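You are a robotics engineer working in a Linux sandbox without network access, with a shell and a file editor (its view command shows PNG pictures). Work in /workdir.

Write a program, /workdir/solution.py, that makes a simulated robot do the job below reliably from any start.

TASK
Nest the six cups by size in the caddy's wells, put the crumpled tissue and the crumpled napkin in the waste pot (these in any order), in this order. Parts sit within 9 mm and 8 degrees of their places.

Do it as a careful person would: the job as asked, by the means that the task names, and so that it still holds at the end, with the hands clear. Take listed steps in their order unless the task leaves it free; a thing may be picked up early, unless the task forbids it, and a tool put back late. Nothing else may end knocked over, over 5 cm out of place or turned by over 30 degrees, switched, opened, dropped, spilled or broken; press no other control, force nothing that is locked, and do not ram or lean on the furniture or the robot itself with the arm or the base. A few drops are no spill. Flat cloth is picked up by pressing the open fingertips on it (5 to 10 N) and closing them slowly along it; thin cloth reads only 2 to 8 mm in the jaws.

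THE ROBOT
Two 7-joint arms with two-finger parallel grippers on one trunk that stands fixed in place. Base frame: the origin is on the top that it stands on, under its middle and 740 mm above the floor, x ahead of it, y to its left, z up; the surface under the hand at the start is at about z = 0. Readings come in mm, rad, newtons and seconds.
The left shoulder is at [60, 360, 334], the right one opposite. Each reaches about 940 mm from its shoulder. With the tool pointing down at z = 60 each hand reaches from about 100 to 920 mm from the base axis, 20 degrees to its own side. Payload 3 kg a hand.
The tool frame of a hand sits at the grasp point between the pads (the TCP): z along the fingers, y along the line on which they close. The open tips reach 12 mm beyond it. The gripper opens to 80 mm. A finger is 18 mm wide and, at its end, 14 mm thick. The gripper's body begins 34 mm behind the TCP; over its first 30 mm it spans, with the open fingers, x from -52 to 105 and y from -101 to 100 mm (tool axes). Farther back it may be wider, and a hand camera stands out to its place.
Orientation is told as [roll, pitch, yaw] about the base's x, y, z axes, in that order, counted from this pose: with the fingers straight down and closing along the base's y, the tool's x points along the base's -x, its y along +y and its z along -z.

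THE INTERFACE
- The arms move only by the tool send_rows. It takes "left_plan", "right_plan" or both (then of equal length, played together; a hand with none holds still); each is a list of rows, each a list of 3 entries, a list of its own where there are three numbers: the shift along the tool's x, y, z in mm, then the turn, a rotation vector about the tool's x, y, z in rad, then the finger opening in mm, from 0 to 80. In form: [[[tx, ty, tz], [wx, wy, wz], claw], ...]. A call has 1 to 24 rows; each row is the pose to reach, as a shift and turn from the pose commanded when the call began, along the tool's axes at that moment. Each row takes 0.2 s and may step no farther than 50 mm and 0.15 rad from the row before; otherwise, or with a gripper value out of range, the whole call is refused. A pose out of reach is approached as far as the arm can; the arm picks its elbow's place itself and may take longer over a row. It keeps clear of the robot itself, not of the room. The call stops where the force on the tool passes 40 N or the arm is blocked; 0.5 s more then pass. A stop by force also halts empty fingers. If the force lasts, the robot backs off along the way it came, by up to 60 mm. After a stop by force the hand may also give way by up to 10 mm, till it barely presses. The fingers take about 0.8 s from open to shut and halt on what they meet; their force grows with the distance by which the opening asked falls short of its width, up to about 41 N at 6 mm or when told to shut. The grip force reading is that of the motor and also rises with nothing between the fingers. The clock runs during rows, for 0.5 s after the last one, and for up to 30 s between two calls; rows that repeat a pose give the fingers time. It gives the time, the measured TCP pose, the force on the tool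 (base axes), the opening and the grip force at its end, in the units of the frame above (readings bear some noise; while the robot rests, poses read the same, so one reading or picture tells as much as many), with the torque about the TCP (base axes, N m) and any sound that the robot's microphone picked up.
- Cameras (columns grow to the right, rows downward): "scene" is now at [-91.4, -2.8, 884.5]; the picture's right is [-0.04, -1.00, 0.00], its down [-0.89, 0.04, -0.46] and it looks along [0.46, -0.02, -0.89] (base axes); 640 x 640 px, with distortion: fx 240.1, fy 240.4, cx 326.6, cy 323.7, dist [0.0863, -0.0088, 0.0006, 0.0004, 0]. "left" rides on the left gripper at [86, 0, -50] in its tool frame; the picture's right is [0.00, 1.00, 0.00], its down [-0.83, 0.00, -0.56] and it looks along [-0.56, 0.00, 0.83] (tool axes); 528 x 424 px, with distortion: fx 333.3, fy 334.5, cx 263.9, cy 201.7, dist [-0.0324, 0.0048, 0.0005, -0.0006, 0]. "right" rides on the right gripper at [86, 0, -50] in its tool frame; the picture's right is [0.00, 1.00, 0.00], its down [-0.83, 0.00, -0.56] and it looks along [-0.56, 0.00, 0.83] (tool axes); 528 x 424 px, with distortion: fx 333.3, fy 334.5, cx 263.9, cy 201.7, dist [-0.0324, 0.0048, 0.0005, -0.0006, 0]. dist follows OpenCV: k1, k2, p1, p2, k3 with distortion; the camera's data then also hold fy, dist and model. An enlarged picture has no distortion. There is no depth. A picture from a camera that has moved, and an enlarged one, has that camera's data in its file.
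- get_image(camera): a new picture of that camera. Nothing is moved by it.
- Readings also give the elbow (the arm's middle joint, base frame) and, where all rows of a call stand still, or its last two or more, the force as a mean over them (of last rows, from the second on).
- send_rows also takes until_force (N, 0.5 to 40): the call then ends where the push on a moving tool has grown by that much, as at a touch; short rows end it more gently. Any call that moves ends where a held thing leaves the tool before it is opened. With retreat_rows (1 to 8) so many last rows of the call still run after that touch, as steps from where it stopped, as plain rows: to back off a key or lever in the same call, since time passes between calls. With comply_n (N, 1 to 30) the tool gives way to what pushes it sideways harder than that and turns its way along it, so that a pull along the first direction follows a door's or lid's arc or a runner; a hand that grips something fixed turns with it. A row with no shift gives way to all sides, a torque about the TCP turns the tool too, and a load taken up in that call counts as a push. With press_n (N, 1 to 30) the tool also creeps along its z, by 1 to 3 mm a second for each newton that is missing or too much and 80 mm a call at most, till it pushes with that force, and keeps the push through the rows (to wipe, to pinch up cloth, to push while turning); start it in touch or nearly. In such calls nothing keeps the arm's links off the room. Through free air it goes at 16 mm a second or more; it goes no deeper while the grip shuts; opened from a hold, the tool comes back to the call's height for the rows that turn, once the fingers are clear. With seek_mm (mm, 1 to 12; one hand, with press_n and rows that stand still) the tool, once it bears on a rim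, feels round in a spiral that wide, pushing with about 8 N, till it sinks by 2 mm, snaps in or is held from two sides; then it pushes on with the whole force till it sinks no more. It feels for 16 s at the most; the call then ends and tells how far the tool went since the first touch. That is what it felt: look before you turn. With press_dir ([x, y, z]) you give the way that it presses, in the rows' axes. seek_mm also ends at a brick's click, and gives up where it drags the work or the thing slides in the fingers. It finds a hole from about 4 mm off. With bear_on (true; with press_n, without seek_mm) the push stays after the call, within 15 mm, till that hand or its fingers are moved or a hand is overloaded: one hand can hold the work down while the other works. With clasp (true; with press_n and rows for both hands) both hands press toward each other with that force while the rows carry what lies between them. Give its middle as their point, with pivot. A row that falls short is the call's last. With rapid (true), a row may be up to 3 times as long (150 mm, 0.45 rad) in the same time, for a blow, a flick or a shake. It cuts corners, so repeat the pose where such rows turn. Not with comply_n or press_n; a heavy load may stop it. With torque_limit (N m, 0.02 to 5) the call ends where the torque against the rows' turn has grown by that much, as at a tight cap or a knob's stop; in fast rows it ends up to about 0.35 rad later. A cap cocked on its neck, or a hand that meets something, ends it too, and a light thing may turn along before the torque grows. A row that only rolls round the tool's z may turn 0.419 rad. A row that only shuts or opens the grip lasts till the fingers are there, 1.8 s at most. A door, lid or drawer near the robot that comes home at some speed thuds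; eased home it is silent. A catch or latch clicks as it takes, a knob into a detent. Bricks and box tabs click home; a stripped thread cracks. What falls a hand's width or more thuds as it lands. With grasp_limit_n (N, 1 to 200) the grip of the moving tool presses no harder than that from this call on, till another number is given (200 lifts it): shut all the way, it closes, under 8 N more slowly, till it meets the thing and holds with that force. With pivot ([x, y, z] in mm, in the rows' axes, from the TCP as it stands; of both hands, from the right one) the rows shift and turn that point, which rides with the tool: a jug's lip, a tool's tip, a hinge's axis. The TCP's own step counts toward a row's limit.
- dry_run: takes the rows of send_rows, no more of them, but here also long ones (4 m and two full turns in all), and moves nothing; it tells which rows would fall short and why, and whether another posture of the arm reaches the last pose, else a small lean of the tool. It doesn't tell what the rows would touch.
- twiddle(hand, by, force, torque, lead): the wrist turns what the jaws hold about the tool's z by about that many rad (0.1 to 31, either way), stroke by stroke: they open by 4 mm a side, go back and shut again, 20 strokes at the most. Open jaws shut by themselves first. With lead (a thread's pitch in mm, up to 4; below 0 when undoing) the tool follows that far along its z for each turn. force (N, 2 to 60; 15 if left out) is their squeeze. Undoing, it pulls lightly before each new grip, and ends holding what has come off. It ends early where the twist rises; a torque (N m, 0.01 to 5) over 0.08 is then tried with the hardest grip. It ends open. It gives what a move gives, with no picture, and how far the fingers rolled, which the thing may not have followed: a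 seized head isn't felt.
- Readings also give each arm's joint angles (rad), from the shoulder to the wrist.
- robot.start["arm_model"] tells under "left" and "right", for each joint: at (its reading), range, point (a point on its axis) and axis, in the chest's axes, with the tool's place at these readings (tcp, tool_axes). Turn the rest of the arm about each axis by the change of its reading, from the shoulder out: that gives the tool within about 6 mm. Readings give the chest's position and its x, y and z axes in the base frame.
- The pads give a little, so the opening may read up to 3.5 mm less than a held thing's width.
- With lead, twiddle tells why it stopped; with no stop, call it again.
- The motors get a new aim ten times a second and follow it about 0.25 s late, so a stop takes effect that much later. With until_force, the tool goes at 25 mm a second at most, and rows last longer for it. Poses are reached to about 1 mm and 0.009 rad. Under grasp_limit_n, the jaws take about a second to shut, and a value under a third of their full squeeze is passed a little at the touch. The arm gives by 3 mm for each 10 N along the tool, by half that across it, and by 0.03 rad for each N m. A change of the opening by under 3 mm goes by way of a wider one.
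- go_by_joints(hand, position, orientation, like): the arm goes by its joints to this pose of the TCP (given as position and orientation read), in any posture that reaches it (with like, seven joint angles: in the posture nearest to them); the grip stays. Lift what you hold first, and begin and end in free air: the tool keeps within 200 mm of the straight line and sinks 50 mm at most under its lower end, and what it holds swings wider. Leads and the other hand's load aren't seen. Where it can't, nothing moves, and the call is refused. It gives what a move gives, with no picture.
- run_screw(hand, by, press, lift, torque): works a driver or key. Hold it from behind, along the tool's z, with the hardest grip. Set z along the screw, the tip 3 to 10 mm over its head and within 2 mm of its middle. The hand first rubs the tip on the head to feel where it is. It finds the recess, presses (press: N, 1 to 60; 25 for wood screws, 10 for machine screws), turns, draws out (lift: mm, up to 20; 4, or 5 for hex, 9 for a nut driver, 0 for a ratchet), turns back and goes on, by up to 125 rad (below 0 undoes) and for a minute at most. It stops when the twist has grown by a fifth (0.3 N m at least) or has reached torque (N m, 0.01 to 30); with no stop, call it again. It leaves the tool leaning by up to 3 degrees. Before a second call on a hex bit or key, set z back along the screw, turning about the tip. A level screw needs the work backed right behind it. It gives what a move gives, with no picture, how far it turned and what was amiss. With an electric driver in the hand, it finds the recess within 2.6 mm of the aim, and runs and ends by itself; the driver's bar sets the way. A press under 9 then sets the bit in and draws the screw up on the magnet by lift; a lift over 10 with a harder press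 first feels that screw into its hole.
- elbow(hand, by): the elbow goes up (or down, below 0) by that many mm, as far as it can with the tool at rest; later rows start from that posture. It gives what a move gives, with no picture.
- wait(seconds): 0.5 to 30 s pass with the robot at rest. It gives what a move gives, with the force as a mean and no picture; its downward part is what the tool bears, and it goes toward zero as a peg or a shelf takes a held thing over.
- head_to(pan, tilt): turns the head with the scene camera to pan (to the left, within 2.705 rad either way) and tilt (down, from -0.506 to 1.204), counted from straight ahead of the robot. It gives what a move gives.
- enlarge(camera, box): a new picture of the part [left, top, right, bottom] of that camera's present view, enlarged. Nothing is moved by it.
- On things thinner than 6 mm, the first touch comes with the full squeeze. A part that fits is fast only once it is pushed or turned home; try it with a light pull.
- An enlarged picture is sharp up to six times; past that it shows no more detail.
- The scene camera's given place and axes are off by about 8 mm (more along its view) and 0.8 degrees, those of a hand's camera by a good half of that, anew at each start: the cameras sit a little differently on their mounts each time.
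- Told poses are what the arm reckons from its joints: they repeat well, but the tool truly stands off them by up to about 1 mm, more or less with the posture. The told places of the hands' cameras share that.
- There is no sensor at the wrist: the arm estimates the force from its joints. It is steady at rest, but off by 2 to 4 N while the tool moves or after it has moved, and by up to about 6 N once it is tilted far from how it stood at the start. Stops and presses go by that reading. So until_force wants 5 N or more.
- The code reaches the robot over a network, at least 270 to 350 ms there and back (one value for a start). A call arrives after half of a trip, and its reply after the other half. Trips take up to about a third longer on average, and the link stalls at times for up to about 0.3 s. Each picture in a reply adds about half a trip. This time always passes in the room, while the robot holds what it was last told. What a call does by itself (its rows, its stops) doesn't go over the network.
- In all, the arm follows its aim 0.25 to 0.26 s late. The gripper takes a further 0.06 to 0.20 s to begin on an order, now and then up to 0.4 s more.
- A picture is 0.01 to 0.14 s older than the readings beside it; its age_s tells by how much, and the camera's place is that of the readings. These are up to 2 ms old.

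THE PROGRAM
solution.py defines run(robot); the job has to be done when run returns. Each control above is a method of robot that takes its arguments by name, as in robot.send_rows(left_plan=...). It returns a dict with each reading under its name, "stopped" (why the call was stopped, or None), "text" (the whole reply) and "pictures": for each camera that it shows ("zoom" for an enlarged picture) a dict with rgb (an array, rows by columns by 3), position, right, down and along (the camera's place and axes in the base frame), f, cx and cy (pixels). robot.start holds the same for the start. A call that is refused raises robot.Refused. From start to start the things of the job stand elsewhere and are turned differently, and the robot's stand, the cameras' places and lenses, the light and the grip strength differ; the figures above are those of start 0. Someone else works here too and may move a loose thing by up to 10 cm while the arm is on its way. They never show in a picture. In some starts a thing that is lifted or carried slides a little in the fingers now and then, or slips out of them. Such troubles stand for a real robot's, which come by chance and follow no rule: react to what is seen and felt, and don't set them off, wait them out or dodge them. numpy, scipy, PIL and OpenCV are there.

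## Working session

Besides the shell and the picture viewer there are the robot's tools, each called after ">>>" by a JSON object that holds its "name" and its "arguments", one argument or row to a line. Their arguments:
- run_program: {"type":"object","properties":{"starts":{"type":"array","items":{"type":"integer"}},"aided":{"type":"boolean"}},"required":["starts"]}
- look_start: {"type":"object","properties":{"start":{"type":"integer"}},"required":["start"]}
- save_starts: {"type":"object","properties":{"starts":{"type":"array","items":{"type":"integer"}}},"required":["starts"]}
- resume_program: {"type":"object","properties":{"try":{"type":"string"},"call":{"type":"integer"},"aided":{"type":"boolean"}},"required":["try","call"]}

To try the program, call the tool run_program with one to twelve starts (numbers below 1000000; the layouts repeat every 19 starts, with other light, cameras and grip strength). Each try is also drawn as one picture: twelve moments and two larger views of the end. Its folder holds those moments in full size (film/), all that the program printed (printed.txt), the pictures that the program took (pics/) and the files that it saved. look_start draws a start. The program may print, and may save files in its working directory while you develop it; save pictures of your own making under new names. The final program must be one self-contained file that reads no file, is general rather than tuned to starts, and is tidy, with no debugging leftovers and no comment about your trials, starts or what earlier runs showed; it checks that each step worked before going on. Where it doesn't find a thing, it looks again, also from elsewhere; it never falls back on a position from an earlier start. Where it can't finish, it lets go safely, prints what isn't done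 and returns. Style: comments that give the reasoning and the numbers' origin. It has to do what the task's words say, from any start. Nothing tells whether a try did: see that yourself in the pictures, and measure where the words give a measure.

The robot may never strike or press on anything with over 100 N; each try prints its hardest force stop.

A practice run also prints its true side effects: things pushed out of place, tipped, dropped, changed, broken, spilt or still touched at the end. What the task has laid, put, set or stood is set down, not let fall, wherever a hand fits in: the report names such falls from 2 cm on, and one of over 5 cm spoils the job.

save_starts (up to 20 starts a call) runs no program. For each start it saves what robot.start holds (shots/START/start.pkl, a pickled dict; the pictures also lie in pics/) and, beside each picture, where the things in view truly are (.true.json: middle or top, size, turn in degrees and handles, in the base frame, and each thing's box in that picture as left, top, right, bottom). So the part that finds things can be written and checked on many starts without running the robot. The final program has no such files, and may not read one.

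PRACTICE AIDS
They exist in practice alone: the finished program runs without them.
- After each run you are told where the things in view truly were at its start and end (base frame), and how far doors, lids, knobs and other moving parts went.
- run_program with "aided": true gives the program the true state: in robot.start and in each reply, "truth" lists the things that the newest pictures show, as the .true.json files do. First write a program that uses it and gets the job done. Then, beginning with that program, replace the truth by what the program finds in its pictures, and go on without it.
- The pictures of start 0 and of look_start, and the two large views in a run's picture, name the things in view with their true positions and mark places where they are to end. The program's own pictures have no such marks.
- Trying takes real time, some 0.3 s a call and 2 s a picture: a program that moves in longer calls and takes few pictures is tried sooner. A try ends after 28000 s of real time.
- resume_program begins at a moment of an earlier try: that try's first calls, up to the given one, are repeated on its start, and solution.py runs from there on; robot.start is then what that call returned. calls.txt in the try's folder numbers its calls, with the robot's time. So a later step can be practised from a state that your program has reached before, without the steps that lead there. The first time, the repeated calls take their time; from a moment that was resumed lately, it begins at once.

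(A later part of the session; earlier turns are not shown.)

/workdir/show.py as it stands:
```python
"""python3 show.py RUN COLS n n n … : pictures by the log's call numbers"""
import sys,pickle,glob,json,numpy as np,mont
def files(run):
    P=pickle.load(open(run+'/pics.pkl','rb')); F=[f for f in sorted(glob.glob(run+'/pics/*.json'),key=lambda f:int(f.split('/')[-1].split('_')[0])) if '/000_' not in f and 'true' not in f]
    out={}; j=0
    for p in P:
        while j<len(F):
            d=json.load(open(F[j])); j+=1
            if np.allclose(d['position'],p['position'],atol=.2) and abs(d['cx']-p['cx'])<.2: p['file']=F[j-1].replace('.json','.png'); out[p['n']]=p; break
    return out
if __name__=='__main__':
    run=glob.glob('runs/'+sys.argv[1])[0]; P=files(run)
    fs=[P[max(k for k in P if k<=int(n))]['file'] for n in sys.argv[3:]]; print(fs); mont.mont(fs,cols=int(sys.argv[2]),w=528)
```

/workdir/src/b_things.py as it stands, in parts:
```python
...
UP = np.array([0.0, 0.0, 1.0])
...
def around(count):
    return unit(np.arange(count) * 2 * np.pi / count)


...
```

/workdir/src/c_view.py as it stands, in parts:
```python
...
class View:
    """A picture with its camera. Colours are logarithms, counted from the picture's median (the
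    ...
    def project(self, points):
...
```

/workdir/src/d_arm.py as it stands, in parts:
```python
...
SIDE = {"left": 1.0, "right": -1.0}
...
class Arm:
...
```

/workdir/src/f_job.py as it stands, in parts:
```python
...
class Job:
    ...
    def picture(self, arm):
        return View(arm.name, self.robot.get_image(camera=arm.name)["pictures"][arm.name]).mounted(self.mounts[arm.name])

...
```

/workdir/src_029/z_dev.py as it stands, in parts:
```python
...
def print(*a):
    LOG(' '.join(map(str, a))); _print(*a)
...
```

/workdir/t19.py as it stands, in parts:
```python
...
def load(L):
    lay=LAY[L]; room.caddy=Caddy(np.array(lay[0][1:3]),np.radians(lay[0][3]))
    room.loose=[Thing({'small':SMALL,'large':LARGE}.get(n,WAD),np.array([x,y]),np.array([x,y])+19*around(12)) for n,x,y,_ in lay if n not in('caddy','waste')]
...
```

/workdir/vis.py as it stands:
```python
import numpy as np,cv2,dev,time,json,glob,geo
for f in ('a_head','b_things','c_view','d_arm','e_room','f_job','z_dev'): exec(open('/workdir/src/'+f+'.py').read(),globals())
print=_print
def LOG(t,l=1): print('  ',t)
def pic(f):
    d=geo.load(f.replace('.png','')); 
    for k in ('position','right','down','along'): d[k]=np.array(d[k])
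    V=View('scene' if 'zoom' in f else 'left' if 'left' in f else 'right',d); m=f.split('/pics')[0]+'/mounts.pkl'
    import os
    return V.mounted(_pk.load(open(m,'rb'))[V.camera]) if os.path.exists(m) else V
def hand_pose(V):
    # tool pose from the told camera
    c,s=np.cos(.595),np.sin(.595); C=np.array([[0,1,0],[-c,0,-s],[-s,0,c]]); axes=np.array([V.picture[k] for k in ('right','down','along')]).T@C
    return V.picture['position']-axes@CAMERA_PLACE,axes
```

```bash
cd /workdir; cat src/f_job.py | tail -n +331; cat src/z_dev.py
```

```text
        arm.fingers(size.touch + SPREAD)
        if not arm.holding:
            raise Setback(f"the fingers are not in the {size.name}")
        # The spread fingers have centred the cup on themselves; it still stands on the table.
        # At a steep lean the camera is right over the rim's near side, and can't tell its height.
        pose, steep = arm.measured(), plan.pick.lean[1] >= STEEP_LEANS[0, 1]
        rim = None if steep else find_held_rim(self.picture(arm), size, lifted(pose.at[:2], size.height))
        LOG('spread gap %.1f bias %s' % (arm.gap, rim and rim - size.height), 2)  #DEV
        hold = Hold(size, pose.at[2], rim if rim and abs(rim - size.height) < 7 else None)
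        # The next look is taken just off the table, where a poor hold would do no harm.
        arm.carry(pose.at_height(pose.at[2] + 15), step=10.0)
        hold, _ = self.see_hold(arm, hold)
        if hold.hang > pose.at[2] + 5:
            arm.lower(plan.pick)
            raise Setback(f"the {size.name} slides off the fingers")
        return hold

    def pick_wad(self, plan):
        arm = plan.arm
        if arm.lower(plan.pick) > 4:
            raise Setback("the fingers met something beside the wad")
        arm.fingers(0.0, grasp_limit_n=WAD_GRIP_N)
        LOG('wad gap %.1f' % arm.gap, 2)  #DEV
        # Through its middle a wad reads 32 or more. Squeezed out to one side, it would catch on the pot's edge.
        if arm.gap < 28 or "left the tool" in (arm.reply["stopped"] or ""):
            raise Setback("the wad is not well in the jaws")

    # ----- Setting down -----

    def see_mouth(self, view, size, near):
        """The middle of the ring that the cup is to enter. None if the caddy has been moved."""
        radius, top = self.room.mouth(size)
        ring = trace_ring(view, near, radius, top, 6.0)
        LOG('mouth %s' % (ring and (ring.at.round(1), (ring.at - near).round(1), round(ring.radius - radius, 2), round(ring.share, 2)),), 2)  #DEV
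        if ring and abs(ring.radius - radius) < 1.5:
            return ring.at

    def refind_caddy(self, plan):
        """With a thing in hand: find the caddy again, and a pose for setting the thing down in it."""
        room = self.room
        plan.arm.rise(plan.travel)
        room.caddy = find_caddy(self.hand_view(plan.arm), room.caddy.at - 130, room.caddy.at + 130) or room.caddy
        return self.onward(plan, None)

    def nest(self, plan, hold):
        """Carry a held cup to just over its well or stack, and seat it there."""
        arm, size, room = plan.arm, hold.size, self.room
        for _ in range(3):
            arm.carry(plan.place.at_height(plan.travel))
            hold, view = self.see_hold(arm, hold)
            mouth = self.see_mouth(view, size, room.caddy.place(size.well_u))
            if mouth is not None:
                arm.carry(plan.place.moved(lifted(mouth, room.mouth(size)[1] + 12 + hold.hang)), step=25.0)
                # From here the cup hides half of the mouth, so this look only tells that it is still there.
                hold, view = self.see_hold(arm, hold)
                again = self.see_mouth(view, size, mouth)
                if again is not None and apart(again, mouth) < 4:
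                    return self.seat(arm, size, plan.place.moved(lifted(mouth, room.seat(size) + hold.hang)))
            plan = self.refind_caddy(plan)
        raise Setback(f"the place for the {size.name} is not to be seen")

    def seat(self, arm, size, home):
        """Lower the cup home by touch, let go, and check that the stack has grown by one nested cup."""
        room = self.room
        # Aiming 1 mm under the seat keeps the push small, though a stop comes 0.25 s late.
        short = arm.lower(home.at_height(home.at[2] - 1))
        LOG('seated short %.1f force %s' % (short, arm.reading('force')), 2)  #DEV
        if short > 14:   # on the well's edge it would be 22, on a rim 57
            raise Setback(f"the {size.name} doesn't go into its place")
        # The walls rub before a cup is home: by up to 3 mm a small one, which does no harm, and 5 a large one.
        if size is LARGE and short > 5:
            arm.press(SEATING_N)
            LOG('pressed z %.1f to %.1f force %s' % (arm.measured().at[2], arm.measured().at[2] - home.at[2] + 1, arm.reading('force')), 2)  #DEV
        arm.fingers(size.free)
        arm.go(arm.aim.at_height(room.seat(size) + size.height + 90), step=25.0)
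        if count_stack(self.hand_view(arm), size, room.caddy.place(size.well_u)) != room.done[size] + 1:
            raise Setback(f"the {size.name} isn't seen in its stack")
        room.done[size] += 1

    def bin(self, plan):
        """Carry a held wad to just over the pot, and put it in."""
        arm = plan.arm
        for _ in range(3):
            arm.carry(plan.place.at_height(plan.travel))
            plan = self.refind_caddy(plan)
            arm.carry(plan.place.at_height(plan.travel))
            before = self.picture(arm)
            arm.carry(plan.place.at_height(POT_TOP + 40), step=25.0)
            if pot_in_place(self.hand_view(arm), self.room.caddy):
                return self.leave_in_pot(plan, before)
        raise Setback("the waste pot is not to be seen")

    def leave_in_pot(self, plan, before):
        """Lower the wad as far as the fingers fit, let go, and check that it has stayed in the pot."""
        arm, room = plan.arm, self.room
        # A finger is 14.5 thick up to 6 behind the TCP and then gains 0.66 a mm. Opened by 4, both
        # have to fit the pot's 90 with 4 to spare, or they would wedge and lift the caddy.
        slim, spare = POT_TOP - 6, (86 - 4 - arm.gap) / 2 - 14.5
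        short = arm.lower(plan.place.at_height(max(plan.place.at[2], slim - max(spare, 0) / 0.66)))
        LOG('pot gap %.1f z %.1f short %.1f' % (arm.gap, arm.aim.at[2], short))  #DEV
        if short > 3 and arm.aim.at[2] > POT_TOP:   # lower down, the wad under the TCP is surely inside
            raise Setback("the wad has caught on the pot's edge")
        arm.fingers(arm.gap + 4)
        arm.rise(slim + 3)
        arm.fingers(52.0)   # with only their slim ends in the pot, the fingers can clear the wad's creases
        arm.go(plan.place.at_height(plan.travel), step=20.0)
        change = pot_change(before, self.picture(arm), room.caddy)
        arm.fingers(0.0, grasp_limit_n=WAD_GRIP_N)
        if arm.holding or change < 400:   # a wad covers 1000 mm²
            raise Setback("the wad hasn't stayed in the pot")
        room.done[WAD] += 1

    def set_down(self, plan):
        """Set a held thing down on the table."""
        arm, place = plan.arm, plan.place
        arm.carry(place.at_height(plan.travel))
        arm.carry(place.at_height(place.at[2] + 25), step=25.0)
        if arm.lower(place.at_height(place.at[2] - 1)) > 13:   # a thing can't have slid by more
            raise Setback(f"something is under the {plan.thing.kind.name}")
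        arm.fingers(plan.thing.kind.free)
        self.room.loose.append(replace(plan.thing, at=plan.spot))

    def put_back(self, plan):
        """After a setback, get rid of what is still in the hand: where it was, else on a free spot,
        and at worst on whatever is straight below."""
        arm = plan.arm
        for spot in [plan.thing.at, *self.room.free_spots(plan.thing)[:6:2]]:
            with suppress(Setback):
                if arm.holding:
                    self.set_down(self.onward(plan, spot))
            if arm.opening == plan.thing.kind.free:
                return
        if arm.holding:
            arm.lower(arm.aim.at_height(plan.pick.at[2]))
            arm.fingers(plan.thing.kind.free)

    def move(self, plan):
        """Pick a thing up and take it where the plan says. Whatever happens, the hand ends empty."""
        arm, kind = plan.arm, plan.thing.kind
        try:
            hold = self.pick_wad(plan) if kind is WAD else self.pick_cup(plan)
        except Setback:
            arm.fingers(kind.free)
            raise
        self.room.loose.remove(plan.thing)
        try:
            arm.carry(arm.aim.at_height(plan.travel), step=30.0)
            if plan.spot is not None:
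                self.set_down(plan)
            elif kind is WAD:
                self.bin(plan)
            else:
                self.nest(plan, hold)
        except Setback:
            LOG('carry setback: %s' % (__import__('sys').exc_info()[1],))  #DEV
            self.doubt = kind is not WAD
            self.put_back(plan)
            raise

    # ----- The whole -----

    def one_round(self, kind, failures):
        # Cups that aren't accounted for could be hit; wads are too low for that.
        self.survey({SMALL, LARGE, kind})
        things = self.room.things(kind)
        if not things:
            raise Setback(f"no further {kind.name} is to be seen")
        # What has gone wrong twice in a row may well go better from another place.
        plan = (failures in (2, 4) and self.make_way(things)) or self.plan(things, self.arms) or self.make_way(things)
        if plan is None:
            raise Setback(f"no arm has a clear way to a {kind.name}")
        try:
            self.move(self.approach(plan))
        except Setback:
            self.setbacks[plan.arm] += 0.3   # in time the other arm gets a turn
            raise

    def unfinished(self):
        return [kind for kind in ORDER if self.room.done[kind] < kind.count]

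    def work(self):
        calibrated, checked, failures = False, False, 0
        for _ in range(ROUNDS):
            try:
                if not calibrated:
                    self.calibrate()
                    calibrated = True
                if self.unfinished():
                    self.one_round(self.unfinished()[0], failures)
                else:
                    self.find_caddy()
                    self.recount()
                    checked = not self.unfinished()
                failures = 0
            except Setback as why:
                print(f"Setback: {why}.")
                failures += 1
            if checked or failures == PATIENCE:
                break
        for arm in self.arms:
            arm.park()
        for kind in self.unfinished():
            print(f"Not done: only {self.room.done[kind]} of the {kind.count} {kind.name}s are in the caddy.")
        print("The job is done." if checked else "The job could not be finished and checked.")


def run(robot):
    robot = SPY(robot)  #DEV
    Job(robot).work()

import pickle as _pk
_S = {'t': 0.0, 'truth': [], 'n': 0, 'log': open('log.txt', 'w') if __name__ != 'vis' else None}
def LOG(text, level=1):
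    if _S['log'] is None: return
    line = '%6.1f #%d %s' % (_S['t'], _S['n'], str(text).replace('np.float64', '').replace('array', '').replace('\n', ' '))
    _S['log'].write(line + '\n'); _S['log'].flush()
_print = print
def print(*a):
    LOG(' '.join(map(str, a))); _print(*a)
class SPY:
    def __init__(s, r): s.r, s.start, s.Refused = r, r.start, r.Refused
    def __getattr__(s, n):
        def f(**k):
            _S['n'] += 1
            rep = getattr(s.r, n)(**k)
            _S['t'] = rep.get('time_s', _S['t'])
            if rep.get('truth'):
                _S['truth'] = rep['truth'] + ([o for o in _S['truth'] if o not in rep['truth']] if n == 'enlarge' and _S.get('last') == 'enlarge' else [])
            _S['last'] = n
            if n in ('get_image', 'enlarge'):
                import sys; fr = sys._getframe(); tags = []
                while fr: tags.append(fr.f_code.co_name); fr = fr.f_back
                p = list(rep['pictures'].values())[0]
                _S.setdefault('pics', []).append(dict(n=_S['n'], position=p['position'], cx=p['cx'], tags=tags[1:7], truth=rep.get('truth'), rep={a: b for a, b in rep.items() if a not in ('pictures', 'truth', 'text')}))
                _pk.dump(_S['pics'], open('pics.pkl', 'wb'))
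            if rep.get('stopped') and 'as much as was asked' not in rep['stopped']: LOG('STOP %s %s' % (n, rep['stopped']))
            if 'thud' in rep.get('text', '') or 'ound' in rep.get('text', '').replace('round', ''): LOG('TEXT ' + rep['text'][:300])
            return rep
        return f
def _near(kind, at):
    key = {'small cup': 'small', 'large cup': 'large', 'paper wad': 'crumpled', 'caddy': 'caddy'}[kind]
    c = [o for o in _S['truth'] if key in o['name']]
    return min(c, key=lambda o: apart(o['centre'], at)) if c else None
def CHECK_THING(t):
    o = _near(t.kind.name, t.at)
    LOG('seen %s %s err %s' % (t.kind.name, t.at.round(1), o and (t.at - o['centre'][:2]).round(1)), 2)
def CHECK_ROOM(room):
    o = _near('caddy', room.caddy.at)
    out = 'survey caddy %s %.0f err %s' % (room.caddy.at.round(), np.degrees(wrap(room.caddy.yaw)), o and ((room.caddy.at - o['centre'][:2]).round(), round(np.degrees(wrap(room.caddy.yaw - np.radians(o['yaw']))), 1)))
    for t in room.loose:
        o = _near(t.kind.name, t.at); out += ' %s%s%s' % (t.kind.name[0], t.at.round().astype(int), 'e%.0f' % apart(o['centre'], t.at) if o else '')
    LOG(out)
def CHECK_HOLD(size, rim, foot):
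    o = _near(size.name, rim)
    if o and abs(o['centre'][2] - (rim + foot)[2] / 2) < 40: LOG('   true: mid err %s tilt %s (seen %.1f) foot z err %.1f' % (((rim + foot) / 2 - o['centre']).round(1), o['tilt'], np.degrees(apart(rim, foot) / size.height), foot[2] - o['foot_top_z'][0]), 2)
```

```bash
cd /workdir; ls runs | tail -20; ls runs/034*/ runs/034*/film | head -40; cat off.py; cat t33.py | head -40; python3 - <<'E'
import pickle
p=pickle.load(open('/workdir/runs/031_start100/pics.pkl','rb'))
print(len(p)); print(p[20]['rep'].keys(), p[20]['tags'])
s=pickle.load(open('/workdir/shots/0/start.pkl','rb'))
import pprint; pprint.pprint(s['arm_model'])
E
```

```text
028_start5
029_start1
029_start12
029_start14
029_start16
029_start2
029_start5
030_start1
031_start100
031_start109
031_start111
031_start96
031_start98
031_start99
032_start111
033_start0
033_start3
033_start6
033_start9
034_start100
runs/034_start100/:
calls.txt
film
film.png
log.txt
pics
printed.txt
s.pkl
solution.py

runs/034_start100/film:
00_0s.png
01_28s.png
02_54s.png
03_84s.png
04_117s.png
05_152s.png
06_191s.png
07_239s.png
08_299s.png
09_396s.png
10_497s.png
11_581s.png
from vis import *
import pickle
exec(open('src/lay.py').read())
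class Fake:
    start=pickle.load(open('shots/16/start.pkl','rb')); Refused=Exception
def job_for(L):
    job=Job(Fake()); room=job.room; lay=LAY[L]
    room.caddy = Caddy(np.array(lay[0][1:3]), np.radians(lay[0][3]))
    room.loose = [Thing({'small': SMALL, 'large': LARGE}.get(n, WAD), np.array([x, y]), np.array([x, y]) + 19 * around(12)) for n, x, y, _ in lay if n not in ('caddy', 'waste')]
    return job
from off import *
import show
P=show.files('runs/031_start100'); job=job_for(5); room=job.room; room.loose=[]; room.done[SMALL]=room.done[LARGE]=3
for n in (329,337,343):
    V=pic(P[n]['file']); at,ax=hand_pose(V); print(n,V.camera,at.round(),ax[:,2].round(2),ax[:,0].round(2))
91
dict_keys(['stopped', 'taken']) ['picture', 'hand_view', 'seat', 'nest', 'move', 'one_round']
{'left': {'at': [0.02182, -0.05445, 0.04555, 2.26509, 0.00297, 0.93113, 0.0658],
          'axis': [[0.0, 0.0, -1.0],
                   [0.0219, 0.9998, 0.0],
                   [0.0544, -0.0012, -0.9985],
                   [0.0674, 0.9977, 0.0025],
                   [-0.8004, 0.0526, 0.5972],
                   [0.0656, 0.9979, 0.0],
                   [0.0004, -0.0001, 1.0]],
          'point': [[60.0, 360.0, 0.0],
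                    [60.0, 360.0, 0.0],
                    [42.8, 360.4, 315.6],
                    [125.0, 354.8, 320.0],
                    [481.5, 331.2, 156.9],
                    [481.5, 331.2, 156.9],
                    [569.3, 325.4, 49.9]],
          'range': [[-2.86234, 2.86234],
                    [-1.72788, 1.72788],
                    [-2.86234, 2.86234],
                    [0.10472, 3.03687],
                    [-2.86234, 2.86234],
                    [-0.57596, 3.12414],
                    [-3.64774, 2.07694]],
          'slides': [False, False, False, False, False, False, False],
          'tcp': [569.2, 325.4, -50.1],
          'tool_axes': [[-1.0, -0.0003, 0.0004],
                        [-0.0003, 1.0, 0.0001],
                        [-0.0004, 0.0001, -1.0]]},
 'right': {'at': [0.30072,
                  -0.07557,
                  0.09879,
                  2.16194,
                  0.00838,
                  1.05418,
                  0.39514],
           'axis': [[0.0, 0.0, 1.0],
                    [-0.2963, 0.9551, 0.0],
                    [-0.0721, -0.0224, 0.9971],
                    [-0.3888, 0.9213, -0.0074],
                    [0.8028, 0.3348, -0.4934],
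                    [-0.3849, 0.9229, -0.0001],
                    [0.0006, 0.0001, -1.0]],
           'point': [[60.0, -360.0, 0.0],
                     [60.0, -360.0, 0.0],
                     [37.2, -367.1, 315.1],
                     [113.0, -335.0, 321.3],
                     [458.6, -190.2, 203.6],
                     [458.6, -190.2, 203.6],
                     [539.9, -156.3, 96.7]],
           'range': [[-2.86234, 2.86234],
                     [-1.72788, 1.72788],
                     [-2.86234, 2.86234],
                     [0.10472, 3.03687],
                     [-2.86234, 2.86234],
                     [-0.57596, 3.12414],
                     [-3.64774, 2.07694]],
           'slides': [False, False, False, False, False, False, False],
           'tcp': [539.9, -156.3, -3.3],
           'tool_axes': [[-1.0, 0.0, -0.0006],
                         [0.0, 1.0, 0.0001],
                         [0.0006, 0.0001, -1.0]]}}
```

View /workdir/runs/034_start100/film.png

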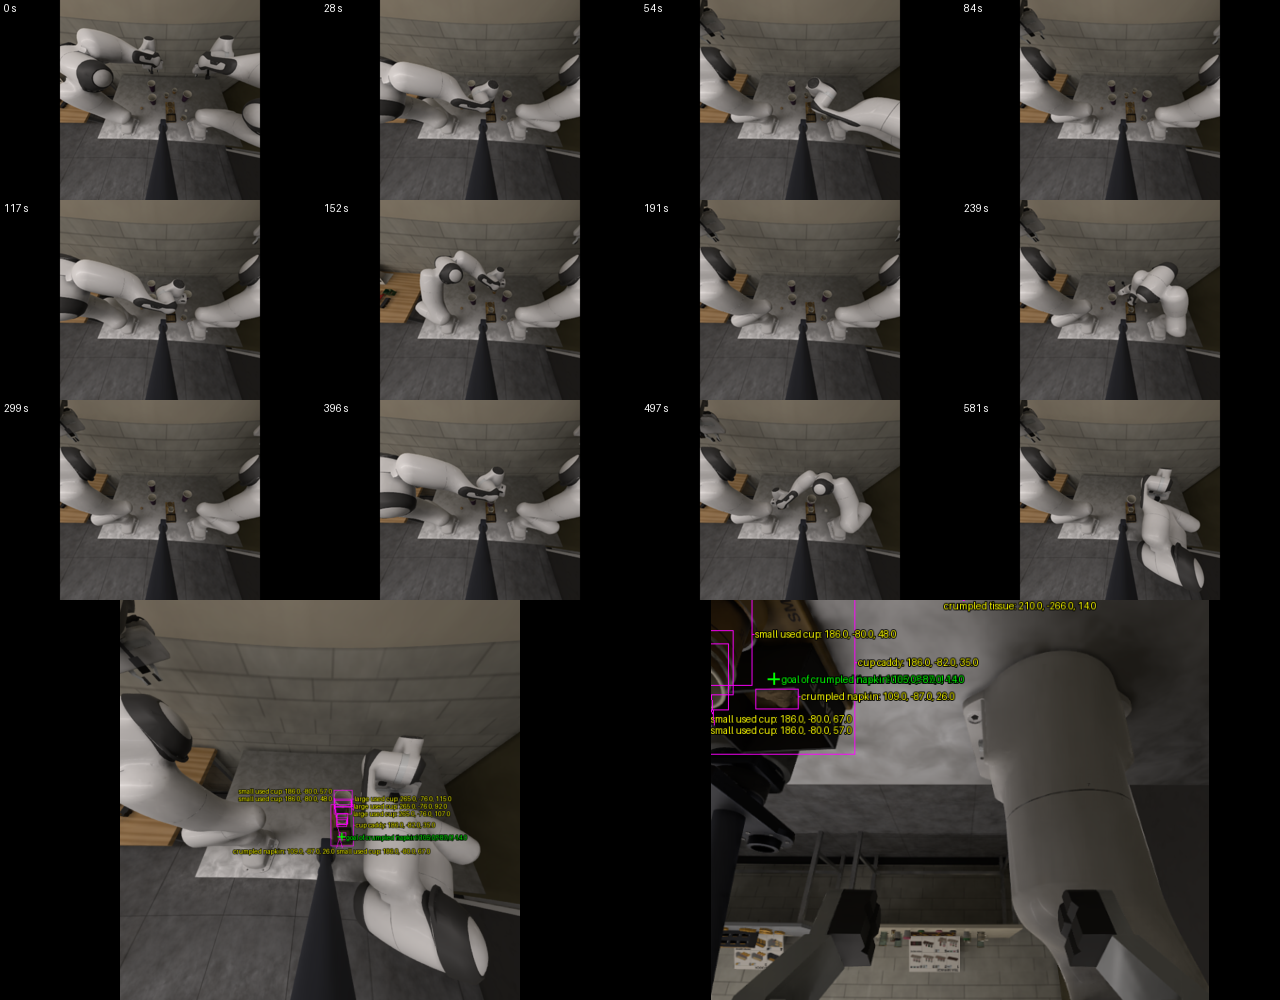

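```bash
cd /workdir; cat runs/034_start100/printed.txt | tail -20; tail -5 runs/034_start100/calls.txt | cut -c1-400; ls runs/034_start100/pics; cat x5.py
```

```text
[ 213.1 -265.9   21.8] [-1.157 -0.597  1.997  2.953  1.293  0.909 -3.643] [-1.1 -0.7  0.2] elbow [  46. -141.  576.] wrist [ 234. -224.  242.] [ 257. -266.  112.] model [ 229. -294.  244.]
[ 212.1 -266.2   51.2] [-0.916 -0.525  1.707  3.012  1.138  0.918 -3.534] [-0.2 -0.9 -0.5] elbow [  22. -177.  602.] wrist [ 229. -233.  273.] [ 256. -266.  141.] model [ 228. -296.  274.]
[ 212.1 -266.6   99.7] [-0.63  -0.937  1.445  3.033  1.152  1.36  -3.553] [ 0.  -0.5 -0.7] elbow [ -93. -147.  530.] wrist [ 230. -231.  321.] [ 256. -266.  190.] model [ 228. -298.  322.]
[ 212.4 -266.7  150.2] [-0.543 -1.136  1.239  3.028  1.009  1.592 -3.534] [-0.1 -0.9 -0.5] elbow [-135. -151.  492.] wrist [ 230. -233.  372.] [ 256. -267.  240.] model [ 230. -301.  372.]
[ 212.  -266.4  249.5] [-0.511 -1.265  0.88   2.922  0.688  1.836 -3.489] [-0.8 -2.1 -1.7] elbow [-158. -165.  479.] wrist [ 228. -236.  472.] [ 256. -266.  339.] model [ 233. -308.  470.]
341 574.6 s enlarge
342 575.8 s send_rows
343 577.4 s send_rows
344 579.0 s send_rows
345 580.8 s send_rows
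385_scene.json
385_scene.png
386_zoom.json
386_zoom.png


def run(robot):
    s = robot.start
    _pk.dump({k: v for k, v in s.items() if k != 'pictures'}, open('s.pkl', 'wb'))
    arm = Arm(robot, "right")
    def links():
        turn, shift, out = np.eye(3), arm.chest, []
        for angle, at, point, axis in zip(arm.reading("joint angles"), arm.model["at"], arm.model["point"], arm.model["axis"]):
            place = turn @ point + shift; out.append(place.round())
            turn = turn @ Rotation.from_rotvec((angle - at) * np.array(axis)).as_matrix()
            shift = place - turn @ point
        _print(arm.reading("position"), arm.reading("joint angles"), arm.reading("force"), 'elbow', out[3], 'wrist', out[5], out[6], 'model', arm.wrist(arm.measured(3.14)).round())
    links()
    robot.get_image(camera="scene"); robot.enlarge(camera="scene", box=[280, 280, 520, 520])
    arm.aim = arm.measured(3.14); arm.opening = 62.0
    for z in (52, 100, 150, 250):
        arm.attempt(arm.aim.at_height(z)); links()
```

```bash
cd /workdir; cat vis.py | head -40; cat runs/034_start100/pics/386_zoom.json | head -c 900; python3 - <<'E'
from PIL import Image
a=Image.open('/workdir/runs/034_start100/pics/386_zoom.png'); b=Image.open('/workdir/runs/034_start100/film/00_0s.png'); print(a.size,b.size)
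m=Image.new('RGB',(a.width+b.width,max(a.height,b.height))); m.paste(a,(0,0)); m.paste(b,(a.width,0)); m.save('/workdir/m.png')
E
```

```text
import numpy as np,cv2,dev,time,json,glob,geo
for f in ('a_head','b_things','c_view','d_arm','e_room','f_job','z_dev'): exec(open('/workdir/src/'+f+'.py').read(),globals())
print=_print
def LOG(t,l=1): print('  ',t)
def pic(f):
    d=geo.load(f.replace('.png','')); 
    for k in ('position','right','down','along'): d[k]=np.array(d[k])
    V=View('scene' if 'zoom' in f else 'left' if 'left' in f else 'right',d); m=f.split('/pics')[0]+'/mounts.pkl'
    import os
    return V.mounted(_pk.load(open(m,'rb'))[V.camera]) if os.path.exists(m) else V
def hand_pose(V):
    # tool pose from the told camera
    c,s=np.cos(.595),np.sin(.595); C=np.array([[0,1,0],[-c,0,-s],[-s,0,c]]); axes=np.array([V.picture[k] for k in ('right','down','along')]).T@C
    return V.picture['position']-axes@CAMERA_PLACE,axes
{"position": [-94.4, 2.7, 882.1], "right": [0.0409, -0.9992, 0.0], "down": [-0.9019, -0.037, -0.4303], "along": [0.43, 0.0176, -0.9027], "f": 668.9, "cx": 128.5, "cy": 121.5, "age_s": 0.03}(640, 640) (640, 400)
```

View /workdir/m.png

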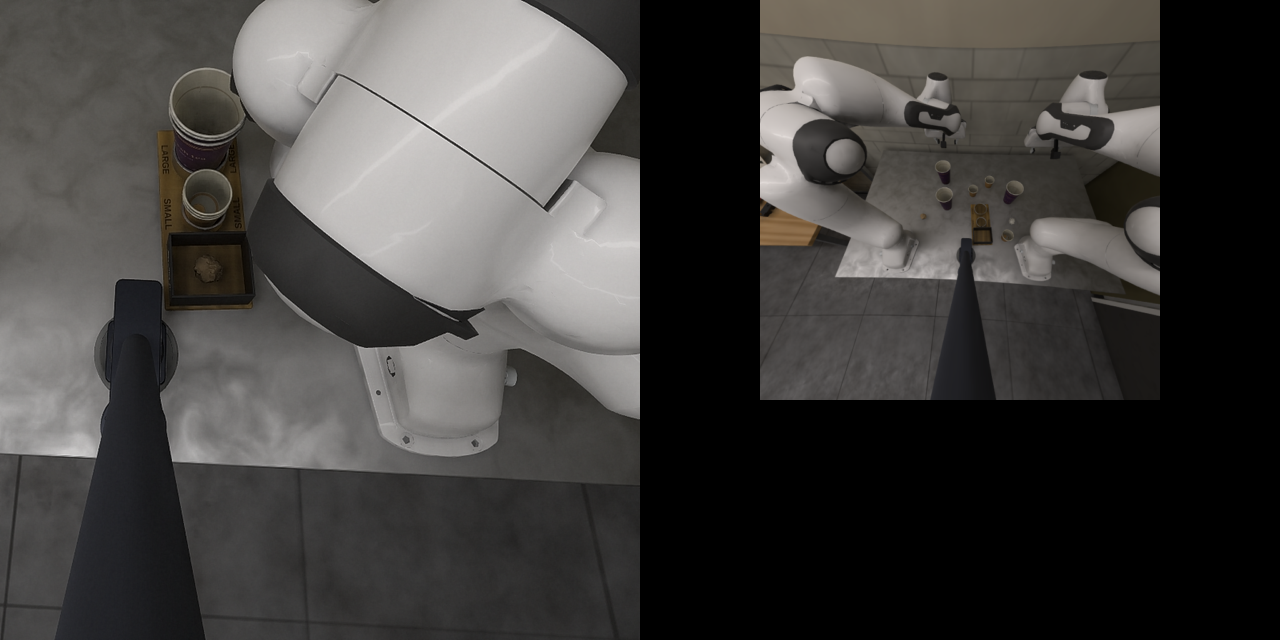

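```bash
cd /workdir; cat > t34.py <<'E'
from off import *
ims=[]
for L in (0,3,7):
    class F: start=pickle.load(open(f'shots/{L}/start.pkl','rb')); Refused=Exception
    V=View('scene',F.start['pictures']['scene']); im=cv2.resize(V.picture['rgb'],None,fx=3,fy=3,interpolation=cv2.INTER_CUBIC)
    for n in SIDE:
        a=Arm(F,n); w=a.chest+a.model['point'][5]; ax=np.array(a.model['axis'][5])*-a.side
        e1=np.cross(ax,UP); e1/=np.linalg.norm(e1); e2=np.cross(ax,e1)
        for d,r,c in ((130,35,(255,0,0)),(90,50,(0,255,0)),(0,50,(0,0,255)),(-55,40,(255,255,0))):
            P=w+d*ax+r*(around(40)@np.array([e1,e2]))
            cv2.polylines(im,[((V.project(P)+.5)*3).astype(np.int32)],True,c,1)
    ims.append(im[200:900,450:1850])
cv2.imwrite('m.png',np.vstack(ims[:2])[...,::-1])
E
python3 t34.py
```

```text
(no output)
```

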